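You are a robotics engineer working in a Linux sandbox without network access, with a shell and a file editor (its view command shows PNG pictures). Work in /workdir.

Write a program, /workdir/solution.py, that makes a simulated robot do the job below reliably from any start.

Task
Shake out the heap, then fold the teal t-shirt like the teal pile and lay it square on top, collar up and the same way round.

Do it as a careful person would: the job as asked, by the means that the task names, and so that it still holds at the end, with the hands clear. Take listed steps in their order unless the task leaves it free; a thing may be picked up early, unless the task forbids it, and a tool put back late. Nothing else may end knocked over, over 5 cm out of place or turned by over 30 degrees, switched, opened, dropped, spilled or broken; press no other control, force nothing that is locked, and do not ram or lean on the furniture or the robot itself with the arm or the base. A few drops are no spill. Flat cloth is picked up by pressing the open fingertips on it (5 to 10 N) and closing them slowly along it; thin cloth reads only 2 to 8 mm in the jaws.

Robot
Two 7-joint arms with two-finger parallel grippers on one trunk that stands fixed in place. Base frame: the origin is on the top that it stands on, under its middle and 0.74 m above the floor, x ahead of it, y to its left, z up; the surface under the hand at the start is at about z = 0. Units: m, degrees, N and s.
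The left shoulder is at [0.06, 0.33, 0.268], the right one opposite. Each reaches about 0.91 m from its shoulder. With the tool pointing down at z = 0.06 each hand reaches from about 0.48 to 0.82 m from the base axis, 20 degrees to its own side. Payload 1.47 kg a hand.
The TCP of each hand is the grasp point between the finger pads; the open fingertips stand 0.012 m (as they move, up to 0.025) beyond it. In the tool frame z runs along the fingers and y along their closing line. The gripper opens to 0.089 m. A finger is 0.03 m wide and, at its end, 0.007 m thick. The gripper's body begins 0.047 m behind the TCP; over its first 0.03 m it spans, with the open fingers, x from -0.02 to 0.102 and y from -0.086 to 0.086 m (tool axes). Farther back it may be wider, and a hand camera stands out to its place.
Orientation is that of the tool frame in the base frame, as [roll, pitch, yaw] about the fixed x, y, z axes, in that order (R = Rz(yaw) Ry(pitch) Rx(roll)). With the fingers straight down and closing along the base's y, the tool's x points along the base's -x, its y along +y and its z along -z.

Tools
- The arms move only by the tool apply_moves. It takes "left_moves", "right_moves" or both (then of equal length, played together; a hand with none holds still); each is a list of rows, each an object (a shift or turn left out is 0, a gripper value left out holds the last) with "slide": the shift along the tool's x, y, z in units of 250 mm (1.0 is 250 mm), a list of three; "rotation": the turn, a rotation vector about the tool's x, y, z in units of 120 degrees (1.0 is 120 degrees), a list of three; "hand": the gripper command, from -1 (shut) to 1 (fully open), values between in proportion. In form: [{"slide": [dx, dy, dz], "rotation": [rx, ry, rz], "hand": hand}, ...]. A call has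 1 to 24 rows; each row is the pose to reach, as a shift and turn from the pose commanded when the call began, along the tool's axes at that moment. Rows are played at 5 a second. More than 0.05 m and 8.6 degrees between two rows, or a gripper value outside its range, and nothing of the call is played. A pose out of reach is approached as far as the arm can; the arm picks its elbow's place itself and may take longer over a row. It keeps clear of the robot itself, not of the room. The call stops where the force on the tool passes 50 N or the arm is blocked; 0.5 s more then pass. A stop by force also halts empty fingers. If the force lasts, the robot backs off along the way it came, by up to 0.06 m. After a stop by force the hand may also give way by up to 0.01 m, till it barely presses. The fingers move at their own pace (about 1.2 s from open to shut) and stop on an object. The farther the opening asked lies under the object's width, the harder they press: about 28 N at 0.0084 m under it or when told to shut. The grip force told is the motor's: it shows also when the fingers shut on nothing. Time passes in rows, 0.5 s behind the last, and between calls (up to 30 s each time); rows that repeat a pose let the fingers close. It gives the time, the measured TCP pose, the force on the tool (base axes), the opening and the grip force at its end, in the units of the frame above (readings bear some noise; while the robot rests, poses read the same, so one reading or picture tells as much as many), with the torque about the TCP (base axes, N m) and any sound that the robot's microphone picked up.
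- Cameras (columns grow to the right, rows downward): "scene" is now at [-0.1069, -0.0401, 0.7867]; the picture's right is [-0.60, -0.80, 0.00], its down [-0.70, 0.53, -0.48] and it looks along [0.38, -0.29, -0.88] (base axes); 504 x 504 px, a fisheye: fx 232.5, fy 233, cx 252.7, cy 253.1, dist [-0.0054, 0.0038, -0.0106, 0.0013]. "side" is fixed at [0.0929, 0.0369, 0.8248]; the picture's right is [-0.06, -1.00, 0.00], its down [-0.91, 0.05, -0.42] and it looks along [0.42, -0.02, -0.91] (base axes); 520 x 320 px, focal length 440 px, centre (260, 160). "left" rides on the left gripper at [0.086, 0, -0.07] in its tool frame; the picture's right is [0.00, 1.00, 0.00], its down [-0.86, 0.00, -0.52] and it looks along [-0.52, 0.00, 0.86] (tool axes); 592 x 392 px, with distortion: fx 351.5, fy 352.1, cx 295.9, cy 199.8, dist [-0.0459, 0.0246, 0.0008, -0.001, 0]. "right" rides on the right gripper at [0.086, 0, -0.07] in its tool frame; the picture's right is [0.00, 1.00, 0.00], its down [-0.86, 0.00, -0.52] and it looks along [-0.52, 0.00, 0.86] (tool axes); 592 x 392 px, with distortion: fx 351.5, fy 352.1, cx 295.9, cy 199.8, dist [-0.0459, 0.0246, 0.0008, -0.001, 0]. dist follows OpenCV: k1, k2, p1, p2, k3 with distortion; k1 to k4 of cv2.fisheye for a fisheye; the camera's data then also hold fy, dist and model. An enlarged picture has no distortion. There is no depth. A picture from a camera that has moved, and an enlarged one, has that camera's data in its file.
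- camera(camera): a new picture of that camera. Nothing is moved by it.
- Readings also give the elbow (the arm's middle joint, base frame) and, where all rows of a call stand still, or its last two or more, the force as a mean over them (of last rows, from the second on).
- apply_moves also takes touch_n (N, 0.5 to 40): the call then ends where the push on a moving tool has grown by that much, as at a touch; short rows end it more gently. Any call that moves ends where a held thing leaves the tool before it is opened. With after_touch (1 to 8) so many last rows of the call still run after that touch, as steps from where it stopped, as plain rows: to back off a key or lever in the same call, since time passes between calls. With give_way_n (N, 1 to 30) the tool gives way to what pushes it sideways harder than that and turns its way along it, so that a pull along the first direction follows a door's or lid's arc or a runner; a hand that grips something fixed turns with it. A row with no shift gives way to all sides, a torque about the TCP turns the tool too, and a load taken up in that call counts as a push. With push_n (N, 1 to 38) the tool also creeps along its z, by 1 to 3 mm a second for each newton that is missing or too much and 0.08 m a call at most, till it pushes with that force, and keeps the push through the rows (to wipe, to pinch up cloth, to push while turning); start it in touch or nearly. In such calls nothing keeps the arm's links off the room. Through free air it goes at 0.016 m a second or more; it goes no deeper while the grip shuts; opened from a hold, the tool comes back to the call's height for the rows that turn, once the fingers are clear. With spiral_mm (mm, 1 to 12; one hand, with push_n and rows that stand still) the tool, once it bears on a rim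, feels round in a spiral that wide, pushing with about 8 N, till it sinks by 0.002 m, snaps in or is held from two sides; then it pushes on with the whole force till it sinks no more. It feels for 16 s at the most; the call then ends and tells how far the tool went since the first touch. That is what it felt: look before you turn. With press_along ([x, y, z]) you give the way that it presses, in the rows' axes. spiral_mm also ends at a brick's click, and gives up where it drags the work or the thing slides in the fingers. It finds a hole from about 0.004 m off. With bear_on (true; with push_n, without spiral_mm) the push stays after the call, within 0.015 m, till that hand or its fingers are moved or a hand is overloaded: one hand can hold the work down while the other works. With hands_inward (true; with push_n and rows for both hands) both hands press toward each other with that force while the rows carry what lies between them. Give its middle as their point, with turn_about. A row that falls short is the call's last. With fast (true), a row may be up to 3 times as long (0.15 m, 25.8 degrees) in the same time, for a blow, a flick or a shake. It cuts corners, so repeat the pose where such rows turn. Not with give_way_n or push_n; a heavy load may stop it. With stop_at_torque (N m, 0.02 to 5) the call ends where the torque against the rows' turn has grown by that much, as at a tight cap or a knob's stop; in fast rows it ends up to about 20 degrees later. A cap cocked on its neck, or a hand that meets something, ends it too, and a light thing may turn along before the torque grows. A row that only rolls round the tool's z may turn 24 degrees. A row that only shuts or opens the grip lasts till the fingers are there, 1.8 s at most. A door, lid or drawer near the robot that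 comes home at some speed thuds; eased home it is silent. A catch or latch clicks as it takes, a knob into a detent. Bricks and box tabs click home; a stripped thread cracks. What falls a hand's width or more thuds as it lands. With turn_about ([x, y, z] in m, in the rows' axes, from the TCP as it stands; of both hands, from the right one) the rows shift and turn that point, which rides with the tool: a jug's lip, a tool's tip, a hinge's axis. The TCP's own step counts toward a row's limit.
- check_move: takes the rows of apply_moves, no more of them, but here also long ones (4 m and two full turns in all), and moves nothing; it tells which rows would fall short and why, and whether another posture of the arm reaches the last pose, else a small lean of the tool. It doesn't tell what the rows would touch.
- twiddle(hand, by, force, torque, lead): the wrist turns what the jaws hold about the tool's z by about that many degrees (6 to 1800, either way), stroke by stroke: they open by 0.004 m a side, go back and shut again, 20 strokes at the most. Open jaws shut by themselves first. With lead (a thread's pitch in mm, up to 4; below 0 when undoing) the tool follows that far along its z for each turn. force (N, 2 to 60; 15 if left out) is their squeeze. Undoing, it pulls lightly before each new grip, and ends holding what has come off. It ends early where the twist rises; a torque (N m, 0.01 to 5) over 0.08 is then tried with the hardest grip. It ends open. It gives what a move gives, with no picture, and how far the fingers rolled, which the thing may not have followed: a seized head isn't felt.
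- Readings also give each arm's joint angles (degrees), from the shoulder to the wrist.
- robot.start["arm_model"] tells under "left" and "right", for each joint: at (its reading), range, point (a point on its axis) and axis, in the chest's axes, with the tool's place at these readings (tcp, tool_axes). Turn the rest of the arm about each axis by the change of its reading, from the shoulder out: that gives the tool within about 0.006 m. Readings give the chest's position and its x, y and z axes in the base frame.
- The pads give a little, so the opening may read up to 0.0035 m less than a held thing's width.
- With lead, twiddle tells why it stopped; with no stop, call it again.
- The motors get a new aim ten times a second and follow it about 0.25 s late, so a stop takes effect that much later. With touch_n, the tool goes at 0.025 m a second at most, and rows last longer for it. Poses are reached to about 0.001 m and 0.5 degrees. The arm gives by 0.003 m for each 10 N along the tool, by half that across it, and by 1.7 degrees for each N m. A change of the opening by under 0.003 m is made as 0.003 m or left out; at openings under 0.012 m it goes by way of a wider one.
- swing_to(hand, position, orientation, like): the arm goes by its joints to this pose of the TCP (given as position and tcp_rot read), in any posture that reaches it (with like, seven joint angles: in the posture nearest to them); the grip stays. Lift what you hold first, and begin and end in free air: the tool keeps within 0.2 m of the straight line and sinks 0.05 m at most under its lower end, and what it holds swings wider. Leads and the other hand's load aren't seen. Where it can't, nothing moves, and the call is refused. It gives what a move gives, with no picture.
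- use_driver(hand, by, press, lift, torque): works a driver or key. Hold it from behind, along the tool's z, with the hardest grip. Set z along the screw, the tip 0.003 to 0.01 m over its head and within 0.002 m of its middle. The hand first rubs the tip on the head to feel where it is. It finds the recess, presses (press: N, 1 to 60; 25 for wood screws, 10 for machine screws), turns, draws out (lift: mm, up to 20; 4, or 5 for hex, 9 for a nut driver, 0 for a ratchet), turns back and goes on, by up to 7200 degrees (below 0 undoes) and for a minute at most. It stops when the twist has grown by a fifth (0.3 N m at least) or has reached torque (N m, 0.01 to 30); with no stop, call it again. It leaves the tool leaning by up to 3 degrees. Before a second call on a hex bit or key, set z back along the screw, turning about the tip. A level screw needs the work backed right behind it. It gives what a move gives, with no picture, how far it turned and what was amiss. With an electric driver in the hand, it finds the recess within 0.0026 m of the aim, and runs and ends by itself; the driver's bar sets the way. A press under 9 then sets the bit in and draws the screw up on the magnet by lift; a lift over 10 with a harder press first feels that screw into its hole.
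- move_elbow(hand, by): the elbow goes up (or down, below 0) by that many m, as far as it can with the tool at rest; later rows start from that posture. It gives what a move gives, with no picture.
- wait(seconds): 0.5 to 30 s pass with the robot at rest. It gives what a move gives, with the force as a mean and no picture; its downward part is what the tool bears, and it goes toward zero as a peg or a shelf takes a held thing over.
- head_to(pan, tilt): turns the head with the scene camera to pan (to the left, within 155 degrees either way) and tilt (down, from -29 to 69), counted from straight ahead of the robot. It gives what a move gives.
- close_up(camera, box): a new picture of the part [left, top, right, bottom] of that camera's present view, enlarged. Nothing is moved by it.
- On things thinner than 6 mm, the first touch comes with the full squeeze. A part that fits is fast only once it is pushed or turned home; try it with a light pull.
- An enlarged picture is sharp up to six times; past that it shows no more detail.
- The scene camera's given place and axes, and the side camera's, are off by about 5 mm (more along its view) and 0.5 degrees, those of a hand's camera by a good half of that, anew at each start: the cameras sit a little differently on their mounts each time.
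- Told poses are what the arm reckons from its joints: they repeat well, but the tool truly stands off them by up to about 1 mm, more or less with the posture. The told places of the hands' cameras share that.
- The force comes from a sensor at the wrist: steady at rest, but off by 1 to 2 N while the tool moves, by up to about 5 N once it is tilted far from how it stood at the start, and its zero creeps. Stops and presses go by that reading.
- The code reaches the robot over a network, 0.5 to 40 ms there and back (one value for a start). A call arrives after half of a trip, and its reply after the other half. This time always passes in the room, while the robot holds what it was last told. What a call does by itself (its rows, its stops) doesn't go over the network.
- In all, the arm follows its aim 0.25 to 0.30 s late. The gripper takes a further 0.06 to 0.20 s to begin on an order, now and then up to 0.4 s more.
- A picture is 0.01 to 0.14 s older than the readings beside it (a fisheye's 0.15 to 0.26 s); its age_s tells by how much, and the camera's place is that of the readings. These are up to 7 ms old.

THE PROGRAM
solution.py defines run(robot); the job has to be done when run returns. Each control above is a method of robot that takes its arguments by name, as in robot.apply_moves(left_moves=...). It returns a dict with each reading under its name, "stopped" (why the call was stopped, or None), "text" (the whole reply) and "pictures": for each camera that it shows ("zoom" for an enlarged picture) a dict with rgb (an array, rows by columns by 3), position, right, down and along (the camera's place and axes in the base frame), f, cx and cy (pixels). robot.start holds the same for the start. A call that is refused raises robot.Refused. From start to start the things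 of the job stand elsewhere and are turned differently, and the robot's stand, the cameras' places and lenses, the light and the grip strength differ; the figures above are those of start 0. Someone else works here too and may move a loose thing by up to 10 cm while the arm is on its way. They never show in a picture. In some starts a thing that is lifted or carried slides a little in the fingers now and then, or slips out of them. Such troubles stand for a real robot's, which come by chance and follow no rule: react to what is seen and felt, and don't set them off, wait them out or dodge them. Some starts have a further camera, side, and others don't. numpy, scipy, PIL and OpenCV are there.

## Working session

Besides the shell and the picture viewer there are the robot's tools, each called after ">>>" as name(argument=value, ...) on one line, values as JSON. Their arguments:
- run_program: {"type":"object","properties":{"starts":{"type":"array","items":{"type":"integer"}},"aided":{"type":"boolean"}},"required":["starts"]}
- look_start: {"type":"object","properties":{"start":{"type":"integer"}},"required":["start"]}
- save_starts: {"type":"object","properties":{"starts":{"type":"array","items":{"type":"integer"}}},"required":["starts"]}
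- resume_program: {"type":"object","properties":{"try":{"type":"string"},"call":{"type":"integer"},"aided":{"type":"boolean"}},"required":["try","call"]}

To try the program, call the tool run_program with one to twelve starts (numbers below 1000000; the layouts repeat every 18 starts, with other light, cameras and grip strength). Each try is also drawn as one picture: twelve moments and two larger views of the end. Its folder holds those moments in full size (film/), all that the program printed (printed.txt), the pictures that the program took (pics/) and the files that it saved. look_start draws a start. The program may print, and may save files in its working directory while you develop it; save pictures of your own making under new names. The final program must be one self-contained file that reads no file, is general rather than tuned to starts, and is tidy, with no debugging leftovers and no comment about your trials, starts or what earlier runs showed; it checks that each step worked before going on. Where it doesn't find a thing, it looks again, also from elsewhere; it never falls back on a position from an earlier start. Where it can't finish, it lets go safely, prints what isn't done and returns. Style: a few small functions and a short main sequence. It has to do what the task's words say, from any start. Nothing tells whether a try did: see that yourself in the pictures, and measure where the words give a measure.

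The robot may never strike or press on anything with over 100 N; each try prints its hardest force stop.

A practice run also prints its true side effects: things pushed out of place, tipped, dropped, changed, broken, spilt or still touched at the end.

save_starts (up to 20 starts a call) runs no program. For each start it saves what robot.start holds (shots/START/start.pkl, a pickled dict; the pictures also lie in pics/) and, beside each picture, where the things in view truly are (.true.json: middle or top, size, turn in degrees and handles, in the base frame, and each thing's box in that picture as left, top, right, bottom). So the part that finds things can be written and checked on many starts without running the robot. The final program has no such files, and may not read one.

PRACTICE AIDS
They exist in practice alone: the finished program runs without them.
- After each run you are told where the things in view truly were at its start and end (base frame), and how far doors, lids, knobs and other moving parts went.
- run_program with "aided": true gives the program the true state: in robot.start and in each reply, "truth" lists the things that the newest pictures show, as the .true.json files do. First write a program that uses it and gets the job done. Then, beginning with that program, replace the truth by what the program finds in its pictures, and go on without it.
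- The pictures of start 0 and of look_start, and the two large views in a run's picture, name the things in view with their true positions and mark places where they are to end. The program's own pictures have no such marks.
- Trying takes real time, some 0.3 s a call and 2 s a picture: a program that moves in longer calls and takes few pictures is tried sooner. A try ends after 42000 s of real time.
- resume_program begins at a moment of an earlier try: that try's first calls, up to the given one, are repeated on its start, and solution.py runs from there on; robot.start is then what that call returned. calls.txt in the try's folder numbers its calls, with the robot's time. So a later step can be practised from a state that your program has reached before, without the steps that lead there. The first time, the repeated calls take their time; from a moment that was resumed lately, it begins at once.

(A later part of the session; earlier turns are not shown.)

```bash
cd /workdir && cat dev/motion.py && cat dev/dbg.py && cat dev/e5.py
```

```text
import time

import cv2
import numpy as np
from scipy.spatial.transform import Rotation as Rot

HANDS = ('left', 'right')
SHOULDER = {'left': np.array([0.06, 0.33, 0.268]), 'right': np.array([0.06, -0.33, 0.268])}
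TIP = 0.024          # fingertips beyond the TCP while the jaws are less than half open
PINCH = 0.035        # opening from which cloth is pinched


class Trouble(Exception):
    """A step did not come out as it should."""


def unit(v):
    v = np.asarray(v, float)
    return v / max(np.linalg.norm(v), 1e-9)


def heading(v):
    return np.degrees(np.arctan2(v[1], v[0]))


def way(angle):
    return np.array([np.cos(np.radians(angle)), np.sin(np.radians(angle))])


def at(xy, z):
    return np.array([xy[0], xy[1], z], float)


def needed_lean(hand, p):
    """How far the fingers must point away from the shoulder (degrees, as a level vector) for p to be in easy reach."""
    d = p - SHOULDER[hand]
    out = np.hypot(d[0], d[1])
    for lean in np.radians(np.arange(0, 86, 0.5)):
        for a in (lean, -lean):
            wrist = (out - 0.247 * np.sin(a) - 0.076 * np.cos(a), d[2] + 0.247 * np.cos(a) - 0.076 * np.sin(a))
            if 0.165 <= np.hypot(*wrist) <= 0.625 and wrist[0] > 0.09:
                return np.degrees(a) * d[:2] / out
    return 85 * d[:2] / out


def tool_rotation(hand, pose):
    """pose: x, y, z, yaw, tilt x, tilt y. At yaw 0 the fingers close along y and the camera is on the robot's side."""
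    lean = pose[4:6] + needed_lean(hand, pose[:3])
    return Rot.from_rotvec([lean[1], -lean[0], 0], degrees=True) * Rot.from_euler('yz', [180, pose[3]], degrees=True)


def to(p=None, yaw=None, tilt=None, grip=None):
    """A waypoint; what is left out stays as it is."""
    return p, yaw, tilt, grip


class Arms:
    """Moves both hands along waypoints given in the base frame."""

    def __init__(self, robot):
        self.robot = robot
        self.reply = robot.start
        self.pose = {h: np.r_[self.position(h), (self.reply[h + '_tcp_rot'][2] + 360) % 360 - 180, 0, 0] for h in HANDS}

    def position(self, hand):
        return np.array(self.reply[hand + '_position'], float)

    def rotation(self, hand):
        return Rot.from_euler('xyz', self.reply[hand + '_tcp_rot'], degrees=True)

    def opening(self, hand):
        return self.reply[hand + '_gripper_width']

    def force(self, hand):
        return np.array(self.reply[hand + '_force'], float)

    def rows(self, hand, steps):
        p0, back = self.position(hand), self.rotation(hand).inv()
        rows = []
        for pose, grip in steps:
            row = {'slide': (back.apply(pose[:3] - p0) / 0.25).tolist(),
                   'rotation': ((back * tool_rotation(hand, pose)).as_rotvec(degrees=True) / 120).tolist()}
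            if grip is not None:
                row['hand'] = float(np.clip(grip / 0.0445 - 1, -1, 1))
            rows.append(row)
        return rows

    def play(self, steps, **options):
        """steps: for each hand a list of (pose, grip), one a row."""
        while steps:
            count = min(24, len(next(iter(steps.values()))))
            for h, todo in steps.items():
                back = self.rotation(h).inv()
                far = [k for k, (pose, _) in enumerate(todo[:count]) if (back * tool_rotation(h, pose)).magnitude() > 2.0]
                count = max(1, min([count] + far))
            self.reply = self.robot.apply_moves(**{h + '_moves': self.rows(h, s[:count]) for h, s in steps.items()}, **options)
            for h in steps:
                self.pose[h] = steps[h][count - 1][0].copy()
            miss = max(np.linalg.norm(self.position(h) - self.pose[h][:3]) for h in steps)
            if self.reply['stopped'] or (miss > 0.015 and 'push_n' not in options):
                for h in steps:
                    self.settle(h)
                raise Trouble(self.reply['stopped'] or 'a hand fell short: ' + ' '.join(
                    line for line in self.reply['text'].splitlines() if 'row' in line))
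            steps = {h: s[count:] for h, s in steps.items() if s[count:]}

    def settle(self, hand):
        """Take the measured pose as the planned one."""
        rot, pose = self.rotation(hand), self.pose[hand]
        fingers = rot.apply([0, 0, 1])
        lean = unit(fingers[:2]) * np.degrees(np.arccos(np.clip(-fingers[2], -1, 1)))
        upright = Rot.from_rotvec([-lean[1], lean[0], 0], degrees=True) * rot
        yaw = heading(upright.apply([-1, 0, 0]))
        p = self.position(hand)
        self.pose[hand] = np.r_[p, pose[3] + (yaw - pose[3] + 180) % 360 - 180, lean - needed_lean(hand, p)]

    def move(self, speed=0.22, fast=False, **ways):
        """Straight from waypoint to waypoint, the hands together, at about that many m a second."""
        ways = {h: w if isinstance(w, list) else [w] for h, w in ways.items()}
        last = {h: self.pose[h] for h in ways}
        steps = {h: [] for h in ways}
        stride, turn = (0.13, 22) if fast else (speed / 5, 7.2)
        for points in zip(*ways.values()):
            goal = {}
            for h, (p, yaw, tilt, _) in zip(ways, points):
                goal[h] = np.r_[last[h][:3] if p is None else p, last[h][3] if yaw is None else yaw,
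                                last[h][4:] if tilt is None else tilt]
            share = np.linspace(0, 1, 25)
            cost = np.zeros(24)
            for h in ways:
                poses = last[h] + np.outer(share, goal[h] - last[h])
                rots = Rot.concatenate([tool_rotation(h, q) for q in poses])
                cost = np.maximum(cost, np.degrees((rots[:-1].inv() * rots[1:]).magnitude()) / turn)
                cost = np.maximum(cost, np.linalg.norm(goal[h][:3] - last[h][:3]) / 24 / stride)
            total = np.r_[0, np.cumsum(cost + 1e-6)]
            count = max(1, int(np.ceil(total[-1] - 1e-3)))
            for h, point in zip(ways, points):
                steps[h] += [(last[h] + t * (goal[h] - last[h]), point[3])
                             for t in np.interp(np.linspace(0, total[-1], count + 1)[1:], total, share)]
                last[h] = goal[h]
        self.play(steps, **({'fast': True} if fast else {}))

import pickle
IDS = {0: [0.4493, 0.1116, 0.2817, 0.3525, -0.171, 0.3416], 1: [0.3374, 0.1991, 0.3409, 0.4472, -0.1194, 0.2699], 2: [0.3794, 0.0972, 0.3516, 0.3522, -0.1713, 0.3548], 3: [0.4471, 0.1196, 0.2644, 0.3343, -0.2045, 0.3672], 4: [0.377, 0.1064, 0.3706, 0.3363, -0.2008, 0.3724], 5: [0.3828, 0.0813, 0.3071, 0.348, -0.1794, 0.371], 6: [0.4452, 0.1273, 0.2731, 0.3628, -0.1473, 0.3148], 7: [0.3292, 0.2123, 0.3706, 0.4362, -0.1546, 0.2765], 8: [0.3859, 0.0686, 0.3318, 0.3697, -0.2784, 0.3023], 9: [0.377, 0.1056, 0.3497, 0.4062, -0.2219, 0.3019], 10: [0.4355, 0.1576, 0.2983, 0.4967, -0.336, 0.2717], 11: [0.4519, 0.0992, 0.2627, 0.3278, -0.2144, 0.362], 12: [0.4366, 0.1538, 0.282, 0.4063, -0.2208, 0.3146], 13: [0.3709, 0.1227, 0.3644, 0.3401, -0.1942, 0.3401], 14: [0.3826, 0.087, 0.3375, 0.3983, -0.2348, 0.3144], 15: [0.385, 0.0712, 0.3329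, 0.3845, -0.2572, 0.3523], 16: [0.3864, 0.062, 0.3372, 0.3978, -0.2365, 0.2824], 17: [0.3703, 0.1279, 0.3047, 0.382, -0.2597, 0.2933]}
T0 = time.time()
_print = print
def print(*a):
    with open('log.txt', 'a') as f:
        _print(*a, file=f)

def start_id(robot):
    p = np.array(robot.start['left_position'] + robot.start['right_position'])
    return min(IDS, key=lambda i: np.abs(np.array(IDS[i]) - p).sum())

def say(b, tag='', joints=False):
    r = b.reply
    print('%s t=%.1f real=%.0f' % (tag, r['time'], time.time() - T0), *['| %s %s w=%.4f F=%s' % (h[0], np.round(r[h + '_position'], 3).tolist(), r[h + '_gripper_width'], r[h + '_force']) + (' %s' % np.round(r[h + '_joint angles']).astype(int).tolist() if joints else '') for h in HANDS])

def thing(truth, name):
    c = [t for t in (truth or []) if t['name'] == name]
    return max(c, key=lambda t: t['centre'][2]) if c else None

COUNT = [0]
def snap(b, tag, box=(150, 150, 354, 354), cams=()):
    COUNT[0] += 1
    tag = 's%02d_%s' % (COUNT[0], tag)
    r = b.robot.close_up(camera='scene', box=list(box))
    p = r['pictures']['zoom']
    cv2.imwrite(tag + '.png', p['rgb'][:, :, ::-1])
    pickle.dump((p, r.get('truth'), {k: v for k, v in b.reply.items() if k != 'pictures'}), open(tag + '.pkl', 'wb'))
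    say(b, tag)
    s = thing(r.get('truth'), 'teal t-shirt')
    if s:
        print('    ', {k: s[k] for k in s if k not in ('name', 'box', 'corners')})
    for c in cams:
        r = b.robot.camera(camera=c)
        q = r['pictures'][c]
        cv2.imwrite(tag + '_' + c + '.png', q['rgb'][:, :, ::-1])
        pickle.dump((q, r.get('truth'), None), open(tag + '_' + c + '.pkl', 'wb'))
    return s

HIGH = (150, 60, 354, 300)
WIDE = (100, 100, 404, 404)
SIDE = {'left': 1, 'right': -1}
PARK = {'left': np.array([0.33, 0.36, 0.30]), 'right': np.array([0.33, -0.54, 0.30])}


def best_yaw(b, hand, xy, closing, camera=None):
    """Yaw whose jaws close along the heading `closing`, within the wrist's range."""
    reach = heading(np.asarray(xy[:2]) - SHOULDER[hand][:2])
    mid = reach + 180 * SIDE[hand]
    options = [closing - 90 + 180 * k for k in range(-4, 5)]
    options = [y for y in options if abs(y - mid) < 168]
    if camera is not None:
        return max(options, key=lambda y: way(y + 180) @ camera)
    return min(options, key=lambda y: abs(y - b.pose[hand][3]) + 0.3 * abs(y - mid))


def park(b, hands=HANDS):
    b.move(fast=True, **{h: [to(at(b.pose[h], max(0.16, b.pose[h][2]))), to(PARK[h], tilt=(0, 0))] for h in hands})


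def pinch(b, spots, width=PINCH, push=7, top=0.012, tilt=None):
    tilt = tilt or {}
    b.move(fast=True, **{h: [to(at(xy, 0.17), yaw, tilt.get(h, (0, 0)), width)] + [to(at(xy, TIP + top + 0.03))] * 2 + [to(at(xy, TIP + top))] for h, (xy, yaw) in spots.items()})
    hold = 3 + int(top / 0.012)
    b.play({h: [(b.pose[h], width)] * hold + [(b.pose[h], 0.0)] for h in spots}, push_n=push)
    for h in spots:
        b.pose[h][2] = b.position(h)[2]
    say(b, 'pinched')


def release(b, hands, width=PINCH):
    b.move(**{h: [to(grip=width), to(b.pose[h][:3] + [0, 0, 0.04])] for h in hands})


def both(centre, z, across, half, yaws=(None, None)):
    """Waypoints for both hands; across: heading from the right hand to the left."""
    return {h: to(at(np.asarray(centre) + SIDE[h] * half * way(across), z), y) for h, y in zip(HANDS, yaws)}


def chain(*points):
    return {h: [p[h] for p in points] for h in points[0]}


def shake(b):
    b.play({h: [(b.pose[h] + [dx, 0, dz, 0, 0, 0], None) for dx, dz in ((0.05, -0.08), (-0.03, 0), (0.05, -0.08), (-0.03, 0), (0, 0))] for h in HANDS}, fast=True)


def run(robot):
    try:
        job(robot)
    except Trouble as e:
        print('TROUBLE', e)
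        _print('TROUBLE', e)


def job(robot):
    b = Arms(robot)
    sid = start_id(robot)
    V = {3: 0, 11: 1, 12: 2, 0: 1, 1: 0, 9: 2}[sid]
    b.reply = robot.head_to(pan=-8, tilt=58)
    s = thing(robot.start['truth'], 'teal t-shirt')
    pile = thing(robot.start['truth'], 'folded teal t-shirt')
    y0 = s['centre'][1] - 0.13
    C = lambda s: np.array(s['own_corners'])[:, :2]
    c = C(s)
    swap = c[2, 1] > c[3, 1]
    A, B = (c[2], c[3]) if swap else (c[3], c[2])
    b.move(fast=True, left=to(at(A + [0.0, 0.1], 0.27), 130, grip=PINCH), right=to(at(B + [0, -0.05], 0.27), -5, grip=PINCH))
    pinch(b, {'left': (A, 205), 'right': (B, -5)})
    b.move(left=[to(at(A, 0.12)), to(at([0.47, y0 + 0.18], 0.40), 225)], right=[to(at(B, 0.12)), to(at([0.45, y0 - 0.18], 0.40), -10)])
    shake(b)
    snap(b, 'hang1', HIGH)
    if swap:
        b.move(**chain(both([0.45, y0 + 0.12], 0.37, 40, 0.18, (200, -10)), both([0.45, y0 + 0.21], 0.31, -3, 0.18, (175, -20)), both([0.435, y0 - 0.03], 0.09, -3, 0.18)))
    else:
        b.move(**chain(both([0.33, y0], 0.31, 90, 0.18), both([0.60, y0], 0.07, 90, 0.18)))
    release(b, HANDS)
    park(b)
    s = snap(b, 'laid1')
    c = C(s)
    across = unit(c[0] - c[1])
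    along = np.array([across[1], -across[0]])
    if along @ (np.array(s['centre'][:2]) - c[0]) < 0:
        along = -along
    L, R = c[0] - 0.016 * across + 0.022 * along, c[1] + 0.016 * across + 0.022 * along
    half = np.linalg.norm(L - R) / 2
    yl, yr = best_yaw(b, 'left', L, heading(along), across if not swap else None), best_yaw(b, 'right', R, heading(along), -across if not swap else None)
    if swap:
        yl, yr = best_yaw(b, 'left', L, heading(along), -across), best_yaw(b, 'right', R, heading(along), -across)
    print('yaws', yl, yr, 'half', half)
    pinch(b, {'left': (L, yl), 'right': (R, yr)})
    turn = 90 - heading(across) % 360
    mid = (L + R) / 2
    half = 0.137
    b.move(**chain(both(mid + 0.1 * along, 0.25, heading(across) % 360 + 0.3 * turn, half, (yl + 0.3 * turn, yr + 0.3 * turn)),
                   both([0.38, y0 + 0.05], 0.45, heading(across) % 360 + 0.7 * turn, half, (yl + 0.7 * turn, yr + 0.7 * turn)),
                   both([0.36, y0], 0.53, 90, half, (yl + turn, yr + turn))))
    shake(b)
    snap(b, 'hang2', HIGH)
    if V == 1:
        b.move(fast=True, **chain(both([0.40, y0], 0.50, 90, half), both([0.2, y0], 0.47, 90, half), both([0.2, y0], 0.45, 90, half), both([0.45, y0], 0.22, 90, half), both([0.62, y0], 0.08, 90, half)))
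        b.move(**chain(both([0.675, y0], 0.032, 90, half)))
    else:
        b.move(**chain(both([0.21, y0], 0.50, 90, half), both([0.23, y0], 0.44, 90, half), both([0.63, y0], 0.07, 90, half), both([0.675, y0], 0.032, 90, half)))
    release(b, HANDS)
    park(b)
    s = snap(b, 'laid2')
    if s['lies_open'] < 0.75:
        raise Trouble('not flat')
    c = C(s)
    hem = (c[0] + c[1]) / 2
    n = unit(c[0] - c[1])
    a = np.array([-n[1], n[0]])
    length = (np.array(s['neck'][:2]) - hem) @ a
    print('length', length, 'hem', np.linalg.norm(c[0] - c[1]))
    Q = lambda u, v: hem + u * a + v * n
    FOLD = 0.092

    def fold(hand, xy, u, v, side, closing, via=None):
        yaw = best_yaw(b, hand, xy, closing)
        pinch(b, {hand: (xy, yaw)})
        r = v - FOLD
        pts = [to(at(Q(u, side * (FOLD + r * np.cos(t))), TIP + 0.008 + 0.85 * r * np.sin(t))) for t in np.radians([30, 65, 100, 140, 180])]
        pts[-1][0][2] += 0.006
        b.move(**{hand: (via or []) + pts})
        release(b, [hand])

    def sleeves():
        for k, side, hand in ((3, 1, 'left'), (2, -1, 'right')):
            tip = c[k]
            xy = tip + 0.015 * unit(Q(length - 0.07, side * 0.14) - tip)
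            via = [to(at(xy, 0.06)), to(at(Q(length - 0.12, side * 0.205), 0.05))]
            fold(hand, xy, length - 0.12, 0.205, side, heading(n), via)
            park(b, [hand])
            snap(b, 'sleeve')

    def hems():
        for side in (1, -1):
            fold('right', Q(0.018, side * 0.135), 0.018, 0.135, side, heading(n))
        park(b, ['right'])
        return snap(b, 'hems')
    if V == 2:
        spots = {h: c[k] + 0.015 * unit(Q(length - 0.07, SIDE[h] * 0.14) - c[k]) for h, k in zip(HANDS, (3, 2))}
        pinch(b, {h: (xy, best_yaw(b, h, xy, heading(n))) for h, xy in spots.items()})
        b.move(**{h: [to(at(xy, 0.07)), to(at(Q(length - 0.12, SIDE[h] * 0.205), 0.035))] for h, xy in spots.items()})
        release(b, HANDS)
        park(b)
        s = snap(b, 'spread')
        c = C(s)
    if V == 1:
        hems(); sleeves()
    else:
        sleeves(); hems()
    s = snap(b, 'strip')
    c = C(s)
    neck = np.array(s['neck'][:2])
    hem = (c[0] + c[1]) / 2
    a = unit(neck - hem); n = np.array([a[1], -a[0]])
    length = np.linalg.norm(neck - hem)
    half = 0.075 if V == 2 else 0.068
    spots = {h: Q(length - 0.02, SIDE[h] * half) for h in HANDS}
    pinch(b, {h: (xy, best_yaw(b, h, xy, heading(n) if V == 2 else heading(a), -a if V == 2 else SIDE[h] * n)) for h, xy in spots.items()}, width=0.04, top=0.02)
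    hd = heading(n)
    pull = 0.06
    r = (length - 0.04) / 2
    b.move(**chain(both(Q(length - 0.02 + pull, 0), 0.07, hd, half), *[both(Q(pull + 0.02 + r + r * np.cos(t), 0), TIP + 0.02 + 0.8 * r * np.sin(t), hd, half) for t in np.radians([45, 90, 135, 180])]))
    release(b, HANDS)
    park(b)
    s = snap(b, 'halved')
    c = C(s)
    neck = np.array(s['neck'][:2])
    hem = (c[0] + c[1]) / 2
    if V == 2:
        spots = {h: Q(0.025, SIDE[h] * 0.078) for h in HANDS}
        pinch(b, {h: (xy, best_yaw(b, h, xy, heading(n), a)) for h, xy in spots.items()}, width=0.05, top=0.03, push=9)
        half, inset = 0.078, 0.025
    else:
        spots = {h: Q(0.018, SIDE[h] * 0.068) for h in HANDS}
        pinch(b, {h: (xy, best_yaw(b, h, xy, heading(a), SIDE[h] * n)) for h, xy in spots.items()}, width=0.05, top=0.03, push=9, tilt={h: a * 8 * V for h in HANDS})
        half, inset = 0.068, 0.018
    b.move(**chain(both(Q(0.05, 0), 0.13, hd, half), both(Q(0.15, 0), 0.30, hd, half)))
    snap(b, 'lifted', WIDE)
    pa = way(pile['yaw'] + 90)
    ph = pile['yaw'] + 180
    pc = np.array(pile['centre'][:2])
    yaws = [b.pose[h][3] + ph - hd for h in HANDS]
    reach = 0.225 - inset
    near = pc - 0.115 * pa
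    b.move(**chain(both(near, 0.042 + TIP + reach + 0.03, ph, half, yaws),
                   *[both(near + reach * 0.92 * np.cos(t) * pa, 0.042 + TIP + 0.015 + reach * 0.85 * np.sin(t), ph, half) for t in np.radians([80, 55, 30])],
                   both(near + reach * pa, 0.042 + TIP + 0.012, ph, half)))
    release(b, HANDS, 0.045)
    b.move(fast=True, left=[to(at(b.pose['left'], 0.2)), to(at([0.3, 0.55], 0.3))], right=[to(at(b.pose['right'], 0.2)), to(at([0.35, -0.3], 0.3))])
    snap(b, 'done')
```

>>> run_program(starts=[3,11,12,0,1,9], aided=true)

```text
start 3: the program ran to its end; ended at 129 s after 60 calls; force stops 0; side effects: none; picture: runs/008_start3/film.png
truly, at the start (base frame, m): teal t-shirt middle [0.459, -0.073, 0.032], its own corners (two of the hem, then the upper outer ends) [[0.455, 0.006, 0.001], [0.464, -0.066, 0.001], [0.361, -0.123, 0.001], [0.536, -0.018, 0.001]], the middle of its top edge [0.437, -0.157, 0.005], 20% lying open; folded teal t-shirt middle [0.306, 0.182, 0.031], turned -103.0 degrees; folded teal t-shirt middle [0.304, 0.184, 0.01], turned -105.0 degrees; laundry tray middle [0.61, 0.212, 0.03], turned -91.0 degrees; storm peg middle [0.42, 0.37, 0.008], turned -100.0 degrees; storm peg middle [0.36, 0.37, 0.008], turned -82.0 degrees; peg tin middle [0.25, 0.37, 0.02], turned -90.0 degrees
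truly, at the end (base frame, m): teal t-shirt middle [0.321, 0.195, 0.057], its own corners (two of the hem, then the upper outer ends) [[0.399, 0.182, 0.043], [0.269, 0.26, 0.043], [0.325, 0.213, 0.058], [0.317, 0.158, 0.054]], the middle of its top edge [0.43, 0.15, 0.042], 29% lying open; peg tin middle [0.25, 0.37, 0.02], turned -90.0 degrees; storm peg middle [0.36, 0.37, 0.008], turned -82.0 degrees; storm peg middle [0.42, 0.37, 0.008], turned -100.0 degrees; folded orange shorts middle [0.329, -0.624, 0.024], turned -89.0 degrees; folded orange shorts middle [0.309, -0.627, 0.008], turned -91.0 degrees

start 11: the program ran to its end; ended at 130 s after 61 calls; force stops 0; side effects: none; picture: runs/008_start11/film.png
truly, at the start (base frame, m): teal t-shirt middle [0.459, -0.073, 0.032], its own corners (two of the hem, then the upper outer ends) [[0.455, 0.006, 0.001], [0.464, -0.066, 0.001], [0.361, -0.123, 0.001], [0.536, -0.018, 0.001]], the middle of its top edge [0.437, -0.157, 0.005], 20% lying open; folded teal t-shirt middle [0.324, 0.196, 0.031], turned -103.0 degrees; folded teal t-shirt middle [0.323, 0.197, 0.01], turned -106.0 degrees; laundry tray middle [0.607, 0.254, 0.03], turned -89.0 degrees; storm peg middle [0.42, 0.37, 0.008], turned -100.0 degrees; storm peg middle [0.36, 0.37, 0.008], turned -82.0 degrees; peg tin middle [0.25, 0.37, 0.02], turned -90.0 degrees
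truly, at the end (base frame, m): teal t-shirt middle [0.295, 0.167, 0.056], its own corners (two of the hem, then the upper outer ends) [[0.428, 0.189, 0.055], [0.432, 0.143, 0.053], [0.252, 0.087, 0.063], [0.259, 0.132, 0.06]], the middle of its top edge [0.216, 0.056, 0.011], 29% lying open; peg tin middle [0.25, 0.37, 0.02], turned -90.0 degrees; storm peg middle [0.36, 0.37, 0.008], turned -82.0 degrees; storm peg middle [0.42, 0.37, 0.008], turned -100.0 degrees; folded orange shorts middle [0.329, -0.624, 0.024], turned -89.0 degrees; folded orange shorts middle [0.309, -0.627, 0.008], turned -91.0 degrees; folded teal t-shirt middle [0.324, 0.196, 0.031], turned -103.0 degrees

start 12: the program ran to its end; ended at 138 s after 67 calls; force stops 0; side effects: none; picture: runs/008_start12/film.png
truly, at the start (base frame, m): teal t-shirt middle [0.459, -0.073, 0.032], its own corners (two of the hem, then the upper outer ends) [[0.455, 0.006, 0.001], [0.464, -0.066, 0.001], [0.361, -0.123, 0.001], [0.536, -0.018, 0.001]], the middle of its top edge [0.437, -0.157, 0.005], 20% lying open; folded teal t-shirt middle [0.31, 0.172, 0.031], turned -89.0 degrees; folded teal t-shirt middle [0.309, 0.175, 0.01], turned -92.0 degrees; laundry tray middle [0.608, 0.236, 0.03], turned -94.0 degrees; storm peg middle [0.42, 0.37, 0.008], turned -100.0 degrees; storm peg middle [0.36, 0.37, 0.008], turned -82.0 degrees; peg tin middle [0.25, 0.37, 0.02], turned -90.0 degrees
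truly, at the end (base frame, m): teal t-shirt middle [0.3, 0.176, 0.05], its own corners (two of the hem, then the upper outer ends) [[0.262, 0.139, 0.059], [0.193, 0.116, 0.035], [0.366, 0.179, 0.048], [0.35, 0.207, 0.048]], the middle of its top edge [0.356, 0.179, 0.066], 32% lying open; peg tin middle [0.25, 0.37, 0.02], turned -90.0 degrees; storm peg middle [0.36, 0.37, 0.008], turned -82.0 degrees; storm peg middle [0.42, 0.37, 0.008], turned -100.0 degrees; folded orange shorts middle [0.329, -0.624, 0.024], turned -89.0 degrees; folded orange shorts middle [0.309, -0.627, 0.008], turned -91.0 degrees

start 0: the program ran to its end; ended at 119 s after 53 calls; force stops 0; side effects: none; picture: runs/008_start0/film.png
truly, at the start (base frame, m): teal t-shirt middle [0.441, -0.067, 0.032], its own corners (two of the hem, then the upper outer ends) [[0.445, -0.146, 0.001], [0.436, -0.074, 0.001], [0.539, -0.018, 0.001], [0.364, -0.122, 0.001]], the middle of its top edge [0.463, 0.017, 0.005], 21% lying open; folded teal t-shirt middle [0.304, 0.184, 0.031], turned -110.0 degrees; folded teal t-shirt middle [0.303, 0.191, 0.01], turned -113.0 degrees; laundry tray middle [0.619, 0.245, 0.03], turned -90.0 degrees; storm peg middle [0.42, 0.37, 0.008], turned -100.0 degrees; storm peg middle [0.36, 0.37, 0.008], turned -82.0 degrees; peg tin middle [0.25, 0.37, 0.02], turned -90.0 degrees
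truly, at the end (base frame, m): teal t-shirt middle [0.52, -0.213, 0.015], its own corners (two of the hem, then the upper outer ends) [[0.638, -0.186, 0.016], [0.631, -0.281, 0.023], [0.451, -0.332, 0.007], [0.468, -0.193, 0.013]], the middle of its top edge [0.56, -0.258, 0.026], 34% lying open; orange shorts middle [0.614, -0.599, 0.038], its own corners (two of the hem, then the upper outer ends) [[0.568, -0.589, 0.005], [0.577, -0.719, 0.005], [0.682, -0.717, 0.01], [0.707, -0.569, 0.006]], the middle of its top edge [0.634, -0.675, 0.005], 18% lying open; laundry tray middle [0.62, -0.62, 0.03], turned -90.0 degrees; leaflet middle [0.931, -0.4, 0.133], turned 90.0 degrees; laundry tray middle [0.619, 0.245, 0.03], turned -90.0 degrees; folded orange shorts middle [0.329, -0.624, 0.024], turned -89.0 degrees; folded orange shorts middle [0.31, -0.627, 0.008], turned -91.0 degrees
TROUBLE a hand fell short: left hand out of reach, approached as far as the arm can: row 5 (row 5: the arm is stretched; short by 0.013 m and 1.0 degrees)

start 1: the program ran to its end; ended at 122 s after 59 calls; force stops 0; side effects: none; picture: runs/008_start1/film.png
truly, at the start (base frame, m): teal t-shirt middle [0.441, 0.033, 0.032], its own corners (two of the hem, then the upper outer ends) [[0.445, -0.046, 0.001], [0.436, 0.026, 0.001], [0.539, 0.082, 0.001], [0.364, -0.022, 0.001]], the middle of its top edge [0.463, 0.117, 0.005], 21% lying open; folded teal t-shirt middle [0.319, 0.274, 0.031], turned -91.0 degrees; folded teal t-shirt middle [0.318, 0.276, 0.01], turned -93.0 degrees; storm peg middle [0.36, 0.47, 0.008], turned -82.0 degrees; storm peg middle [0.42, 0.47, 0.008], turned -100.0 degrees; peg tin middle [0.25, 0.47, 0.02], turned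 -90.0 degrees; laundry tray middle [0.597, 0.339, 0.03], turned -88.0 degrees
truly, at the end (base frame, m): teal t-shirt middle [0.297, 0.213, 0.047], its own corners (two of the hem, then the upper outer ends) [[0.449, 0.312, 0.072], [0.431, 0.236, 0.064], [0.281, 0.122, 0.03], [0.216, 0.194, 0.058]], the middle of its top edge [0.216, 0.115, 0.002], 33% lying open; peg tin middle [0.25, 0.47, 0.02], turned -90.0 degrees; storm peg middle [0.36, 0.47, 0.008], turned -82.0 degrees; storm peg middle [0.42, 0.47, 0.008], turned -100.0 degrees; folded orange shorts middle [0.329, -0.524, 0.024], turned -89.0 degrees; folded orange shorts middle [0.31, -0.527, 0.008], turned -91.0 degrees; folded teal t-shirt middle [0.319, 0.274, 0.031], turned -91.0 degrees; folded teal t-shirt middle [0.318, 0.276, 0.01], turned -93.0 degrees; orange shorts middle [0.614, -0.499, 0.038], its own corners (two of the hem, then the upper outer ends) [[0.568, -0.489, 0.005], [0.577, -0.619, 0.005], [0.682, -0.617, 0.01], [0.707, -0.469, 0.006]], the middle of its top edge [0.634, -0.575, 0.005], 18% lying open

start 9: the program ran to its end; ended at 64 s after 25 calls; force stops 0; side effects: line tee is still touched; picture: runs/008_start9/film.png
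truly, at the start (base frame, m): teal t-shirt middle [0.441, -0.067, 0.032], its own corners (two of the hem, then the upper outer ends) [[0.445, -0.146, 0.001], [0.436, -0.074, 0.001], [0.539, -0.018, 0.001], [0.364, -0.122, 0.001]], the middle of its top edge [0.463, 0.017, 0.005], 21% lying open; folded teal t-shirt middle [0.326, 0.198, 0.031], turned -89.0 degrees; folded teal t-shirt middle [0.325, 0.201, 0.01], turned -92.0 degrees; laundry tray middle [0.593, 0.233, 0.03], turned -88.0 degrees; storm peg middle [0.36, 0.37, 0.008], turned -82.0 degrees; storm peg middle [0.42, 0.37, 0.008], turned -100.0 degrees; peg tin middle [0.25, 0.37, 0.02], turned -90.0 degrees
truly, at the end (base frame, m): teal t-shirt middle [0.482, -0.128, 0.009], its own corners (two of the hem, then the upper outer ends) [[0.709, -0.045, 0.002], [0.616, -0.351, 0.005], [0.361, -0.266, 0.008], [0.424, 0.008, 0.007]], the middle of its top edge [0.328, -0.078, 0.002], 69% lying open; folded teal t-shirt middle [0.326, 0.198, 0.031], turned -89.0 degrees; folded teal t-shirt middle [0.325, 0.201, 0.01], turned -92.0 degrees; folded orange shorts middle [0.309, -0.627, 0.008], turned -91.0 degrees; folded orange shorts middle [0.329, -0.624, 0.024], turned -89.0 degrees; orange shorts middle [0.613, -0.6, 0.038], its own corners (two of the hem, then the upper outer ends) [[0.568, -0.589, 0.005], [0.577, -0.719, 0.005], [0.681, -0.718, 0.01], [0.707, -0.57, 0.006]], the middle of its top edge [0.634, -0.675, 0.005], 18% lying open; laundry tray middle [0.593, 0.233, 0.03], turned -88.0 degrees; laundry tray middle [0.62, -0.62, 0.03], turned -90.0 degrees; storm peg middle [0.42, 0.37, 0.008], turned -100.0 degrees; storm peg middle [0.36, 0.37, 0.008], turned -82.0 degrees; peg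 tin middle [0.25, 0.37, 0.02], turned -90.0 degrees
TROUBLE stopped in row 3 (right hand): the held thing left the tool; the commanded pose is now the measured one
```

```bash
cd /workdir && cat dev/show.py && ls runs/008_start3 && cat runs/008_start3/log.txt | cut -c1-330 && python3 dev/show.py 008
```

```text
import sys,glob,os
sys.path.insert(0,'/workdir/dev')
from vis import *
run=sys.argv[1]; pat=sys.argv[2] if len(sys.argv)>2 else 's*'; scale=float(sys.argv[3]) if len(sys.argv)>3 else 0.5
rows=[];labels=[]
dirs=sorted(glob.glob(f'/workdir/runs/{run}*'))
fs=[sorted(glob.glob(f'{d}/{pat}.png')) for d in dirs]
n=max(len(f) for f in fs)
if len(sys.argv)>4: n=int(sys.argv[4]); fs=[sum(fs,[])]
ims=[]
for f in fs:
    for k in range(max(n,len(f))):
        if k<len(f): ims.append(cv2.resize(cv2.imread(f[k]),(504,504))); labels.append(f[k].split('start')[-1][:-4])
        else: ims.append(np.zeros((504,504,3),np.uint8)); labels.append('')
sheet(ims,n,scale=scale,labels=labels)
calls.txt
film
film.png
log.txt
pics
printed.txt
s01_hang1.pkl
s01_hang1.png
s02_laid1.pkl
s02_laid1.png
s03_hang2.pkl
s03_hang2.png
s04_laid2.pkl
s04_laid2.png
s05_sleeve.pkl
s05_sleeve.png
s06_sleeve.pkl
s06_sleeve.png
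s07_hems.pkl
s07_hems.png
s08_strip.pkl
s08_strip.png
s09_halved.pkl
s09_halved.png
s10_lifted.pkl
s10_lifted.png
s11_done.pkl
s11_done.png
solution.py
pinched t=12.2 real=336 | l [0.538, -0.019, 0.03] w=0.0053 F=[0.1, 0.6, 7.2] | r [0.362, -0.123, 0.027] w=0.0053 F=[0.1, -1.1, 5.3]
s01_hang1 t=18.4 real=581 | l [0.469, -0.023, 0.402] w=0.0048 F=[0.1, 0.0, -0.4] | r [0.45, -0.383, 0.4] w=0.0048 F=[0.3, -0.2, -0.3]
     {'centre': [0.457, -0.19, 0.286], 'top_z': 0.393, 'own_corners': [[0.428, -0.033, 0.106], [0.461, -0.341, 0.101], [0.449, -0.383, 0.378], [0.472, -0.022, 0.373]], 'lies_open': 0.14, 'neck': [0.463, -0.192, 0.251]}
s02_laid1 t=27.1 real=782 | l [0.331, 0.359, 0.299] w=0.0347 F=[0.2, 0.2, -0.2] | r [0.331, -0.539, 0.301] w=0.0347 F=[0.0, -0.3, 0.1]
     {'centre': [0.534, -0.2, 0.009], 'top_z': 0.046, 'own_corners': [[0.329, -0.058, 0.002], [0.365, -0.37, 0.002], [0.618, -0.403, 0.011], [0.603, -0.015, 0.014]], 'lies_open': 0.66, 'neck': [0.506, -0.208, 0.002]}
yaws 276.581944655178 -263.418055344822 half 0.1410350279396288
pinched t=36.0 real=920 | l [0.354, -0.073, 0.028] w=0.0039 F=[-1.0, 0.0, 6.8] | r [0.387, -0.352, 0.027] w=0.0039 F=[0.3, -0.6, 7.9]
s03_hang2 t=42.0 real=1288 | l [0.36, -0.067, 0.531] w=0.0039 F=[0.1, 0.2, -0.6] | r [0.36, -0.34, 0.53] w=0.0039 F=[-0.1, -0.2, -0.6]
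     {'centre': [0.37, -0.207, 0.303], 'top_z': 0.52, 'own_corners': [[0.358, -0.054, 0.492], [0.353, -0.359, 0.494], [0.352, -0.362, 0.17], [0.421, -0.062, 0.182]], 'lies_open': 0.13, 'neck': [0.362, -0.205, 0.101]}
s04_laid2 t=51.4 real=1647 | l [0.331, 0.362, 0.298] w=0.0353 F=[0.3, 0.2, -0.3] | r [0.329, -0.539, 0.3] w=0.0353 F=[-0.3, -0.6, 0.3]
     {'centre': [0.486, -0.207, 0.005], 'top_z': 0.031, 'own_corners': [[0.665, -0.049, 0.013], [0.671, -0.361, 0.015], [0.375, -0.41, 0.001], [0.412, -0.016, 0.005]], 'lies_open': 0.89, 'neck': [0.285, -0.208, 0.002]}
length 0.3829868802741254 hem 0.3120576869747002
pinched t=57.2 real=1762 | l [0.402, -0.028, 0.027] w=0.0064 F=[0.4, -1.0, 6.1] | r [0.33, -0.539, 0.299] w=0.0353 F=[0.3, -0.5, -0.1]
s05_sleeve t=63.9 real=1939 | l [0.329, 0.359, 0.3] w=0.0353 F=[0.3, 0.0, 0.1] | r [0.33, -0.54, 0.299] w=0.0353 F=[0.1, -0.6, 0.1]
     {'centre': [0.483, -0.23, 0.007], 'top_z': 0.038, 'own_corners': [[0.621, -0.078, 0.018], [0.661, -0.354, 0.015], [0.377, -0.41, 0.001], [0.416, -0.227, 0.022]], 'lies_open': 0.67, 'neck': [0.284, -0.188, 0.003]}
pinched t=72.5 real=2152 | l [0.328, 0.359, 0.3] w=0.0353 F=[0.5, 0.2, 0.1] | r [0.372, -0.396, 0.027] w=0.0045 F=[0.1, -0.7, 6.9]
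s06_sleeve t=78.5 real=2286 | l [0.328, 0.359, 0.3] w=0.0353 F=[0.3, 0.1, 0.1] | r [0.333, -0.539, 0.3] w=0.0344 F=[0.2, -0.5, -0.1]
     {'centre': [0.489, -0.215, 0.009], 'top_z': 0.036, 'own_corners': [[0.62, -0.078, 0.018], [0.676, -0.344, 0.031], [0.41, -0.197, 0.018], [0.423, -0.235, 0.02]], 'lies_open': 0.51, 'neck': [0.288, -0.218, 0.002]}
pinched t=83.9 real=2376 | l [0.328, 0.359, 0.3] w=0.0353 F=[0.3, 0.5, 0.1] | r [0.649, -0.07, 0.028] w=0.0020 F=[0.3, -1.5, 6.0]
pinched t=92.8 real=2565 | l [0.329, 0.36, 0.301] w=0.0353 F=[0.6, 0.4, 0.2] | r [0.655, -0.338, 0.027] w=0.0031 F=[0.0, 1.5, 6.1]
s07_hems t=96.9 real=2656 | l [0.329, 0.359, 0.301] w=0.0353 F=[0.5, 0.1, 0.0] | r [0.329, -0.539, 0.3] w=0.0353 F=[0.1, -0.9, -0.2]
     {'centre': [0.492, -0.218, 0.01], 'top_z': 0.048, 'own_corners': [[0.632, -0.179, 0.013], [0.677, -0.234, 0.013], [0.415, -0.198, 0.018], [0.424, -0.237, 0.02]], 'lies_open': 0.46, 'neck': [0.289, -0.215, 0.002]}
s08_strip t=96.9 real=2657 | l [0.329, 0.359, 0.301] w=0.0353 F=[0.5, 0.1, 0.0] | r [0.329, -0.539, 0.3] w=0.0353 F=[0.1, -0.9, -0.2]
     {'centre': [0.492, -0.218, 0.01], 'top_z': 0.048, 'own_corners': [[0.632, -0.179, 0.013], [0.677, -0.234, 0.013], [0.415, -0.198, 0.018], [0.424, -0.237, 0.02]], 'lies_open': 0.46, 'neck': [0.289, -0.215, 0.002]}
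pinched t=102.2 real=2766 | l [0.308, -0.148, 0.028] w=0.0036 F=[0.3, 0.7, 7.2] | r [0.312, -0.283, 0.03] w=0.0025 F=[-0.9, -1.1, 6.8]
s09_halved t=110.2 real=2964 | l [0.332, 0.36, 0.302] w=0.0344 F=[0.5, 0.2, 0.2] | r [0.331, -0.541, 0.301] w=0.0344 F=[0.4, -0.5, -0.1]
     {'centre': [0.513, -0.213, 0.016], 'top_z': 0.052, 'own_corners': [[0.574, -0.179, 0.006], [0.611, -0.218, 0.012], [0.474, -0.183, 0.009], [0.487, -0.229, 0.019]], 'lies_open': 0.25, 'neck': [0.583, -0.205, 0.032]}
pinched t=117.1 real=3155 | l [0.576, -0.132, 0.031] w=0.0039 F=[1.3, 1.5, 8.8] | r [0.578, -0.266, 0.032] w=0.0056 F=[-0.6, 0.3, 9.2]
s10_lifted t=119.3 real=3236 | l [0.441, -0.134, 0.292] w=0.0036 F=[0.5, 0.2, -1.1] | r [0.442, -0.268, 0.295] w=0.0048 F=[0.0, -0.3, -0.4]
     {'centre': [0.432, -0.184, 0.18], 'top_z': 0.316, 'own_corners': [[0.44, -0.179, 0.256], [0.42, -0.07, 0.019], [0.428, -0.166, 0.176], [0.447, -0.214, 0.183]], 'lies_open': 0.1, 'neck': [0.448, -0.212, 0.302]}
s11_done t=128.9 real=3489 | l [0.299, 0.55, 0.3] w=0.0445 F=[0.4, 0.3, -0.1] | r [0.352, -0.299, 0.301] w=0.0448 F=[0.4, -0.3, -0.1]
     {'centre': [0.321, 0.195, 0.057], 'top_z': 0.103, 'own_corners': [[0.399, 0.182, 0.043], [0.269, 0.26, 0.043], [0.325, 0.213, 0.058], [0.317, 0.158, 0.054]], 'lies_open': 0.29, 'neck': [0.43, 0.15, 0.042]}
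```

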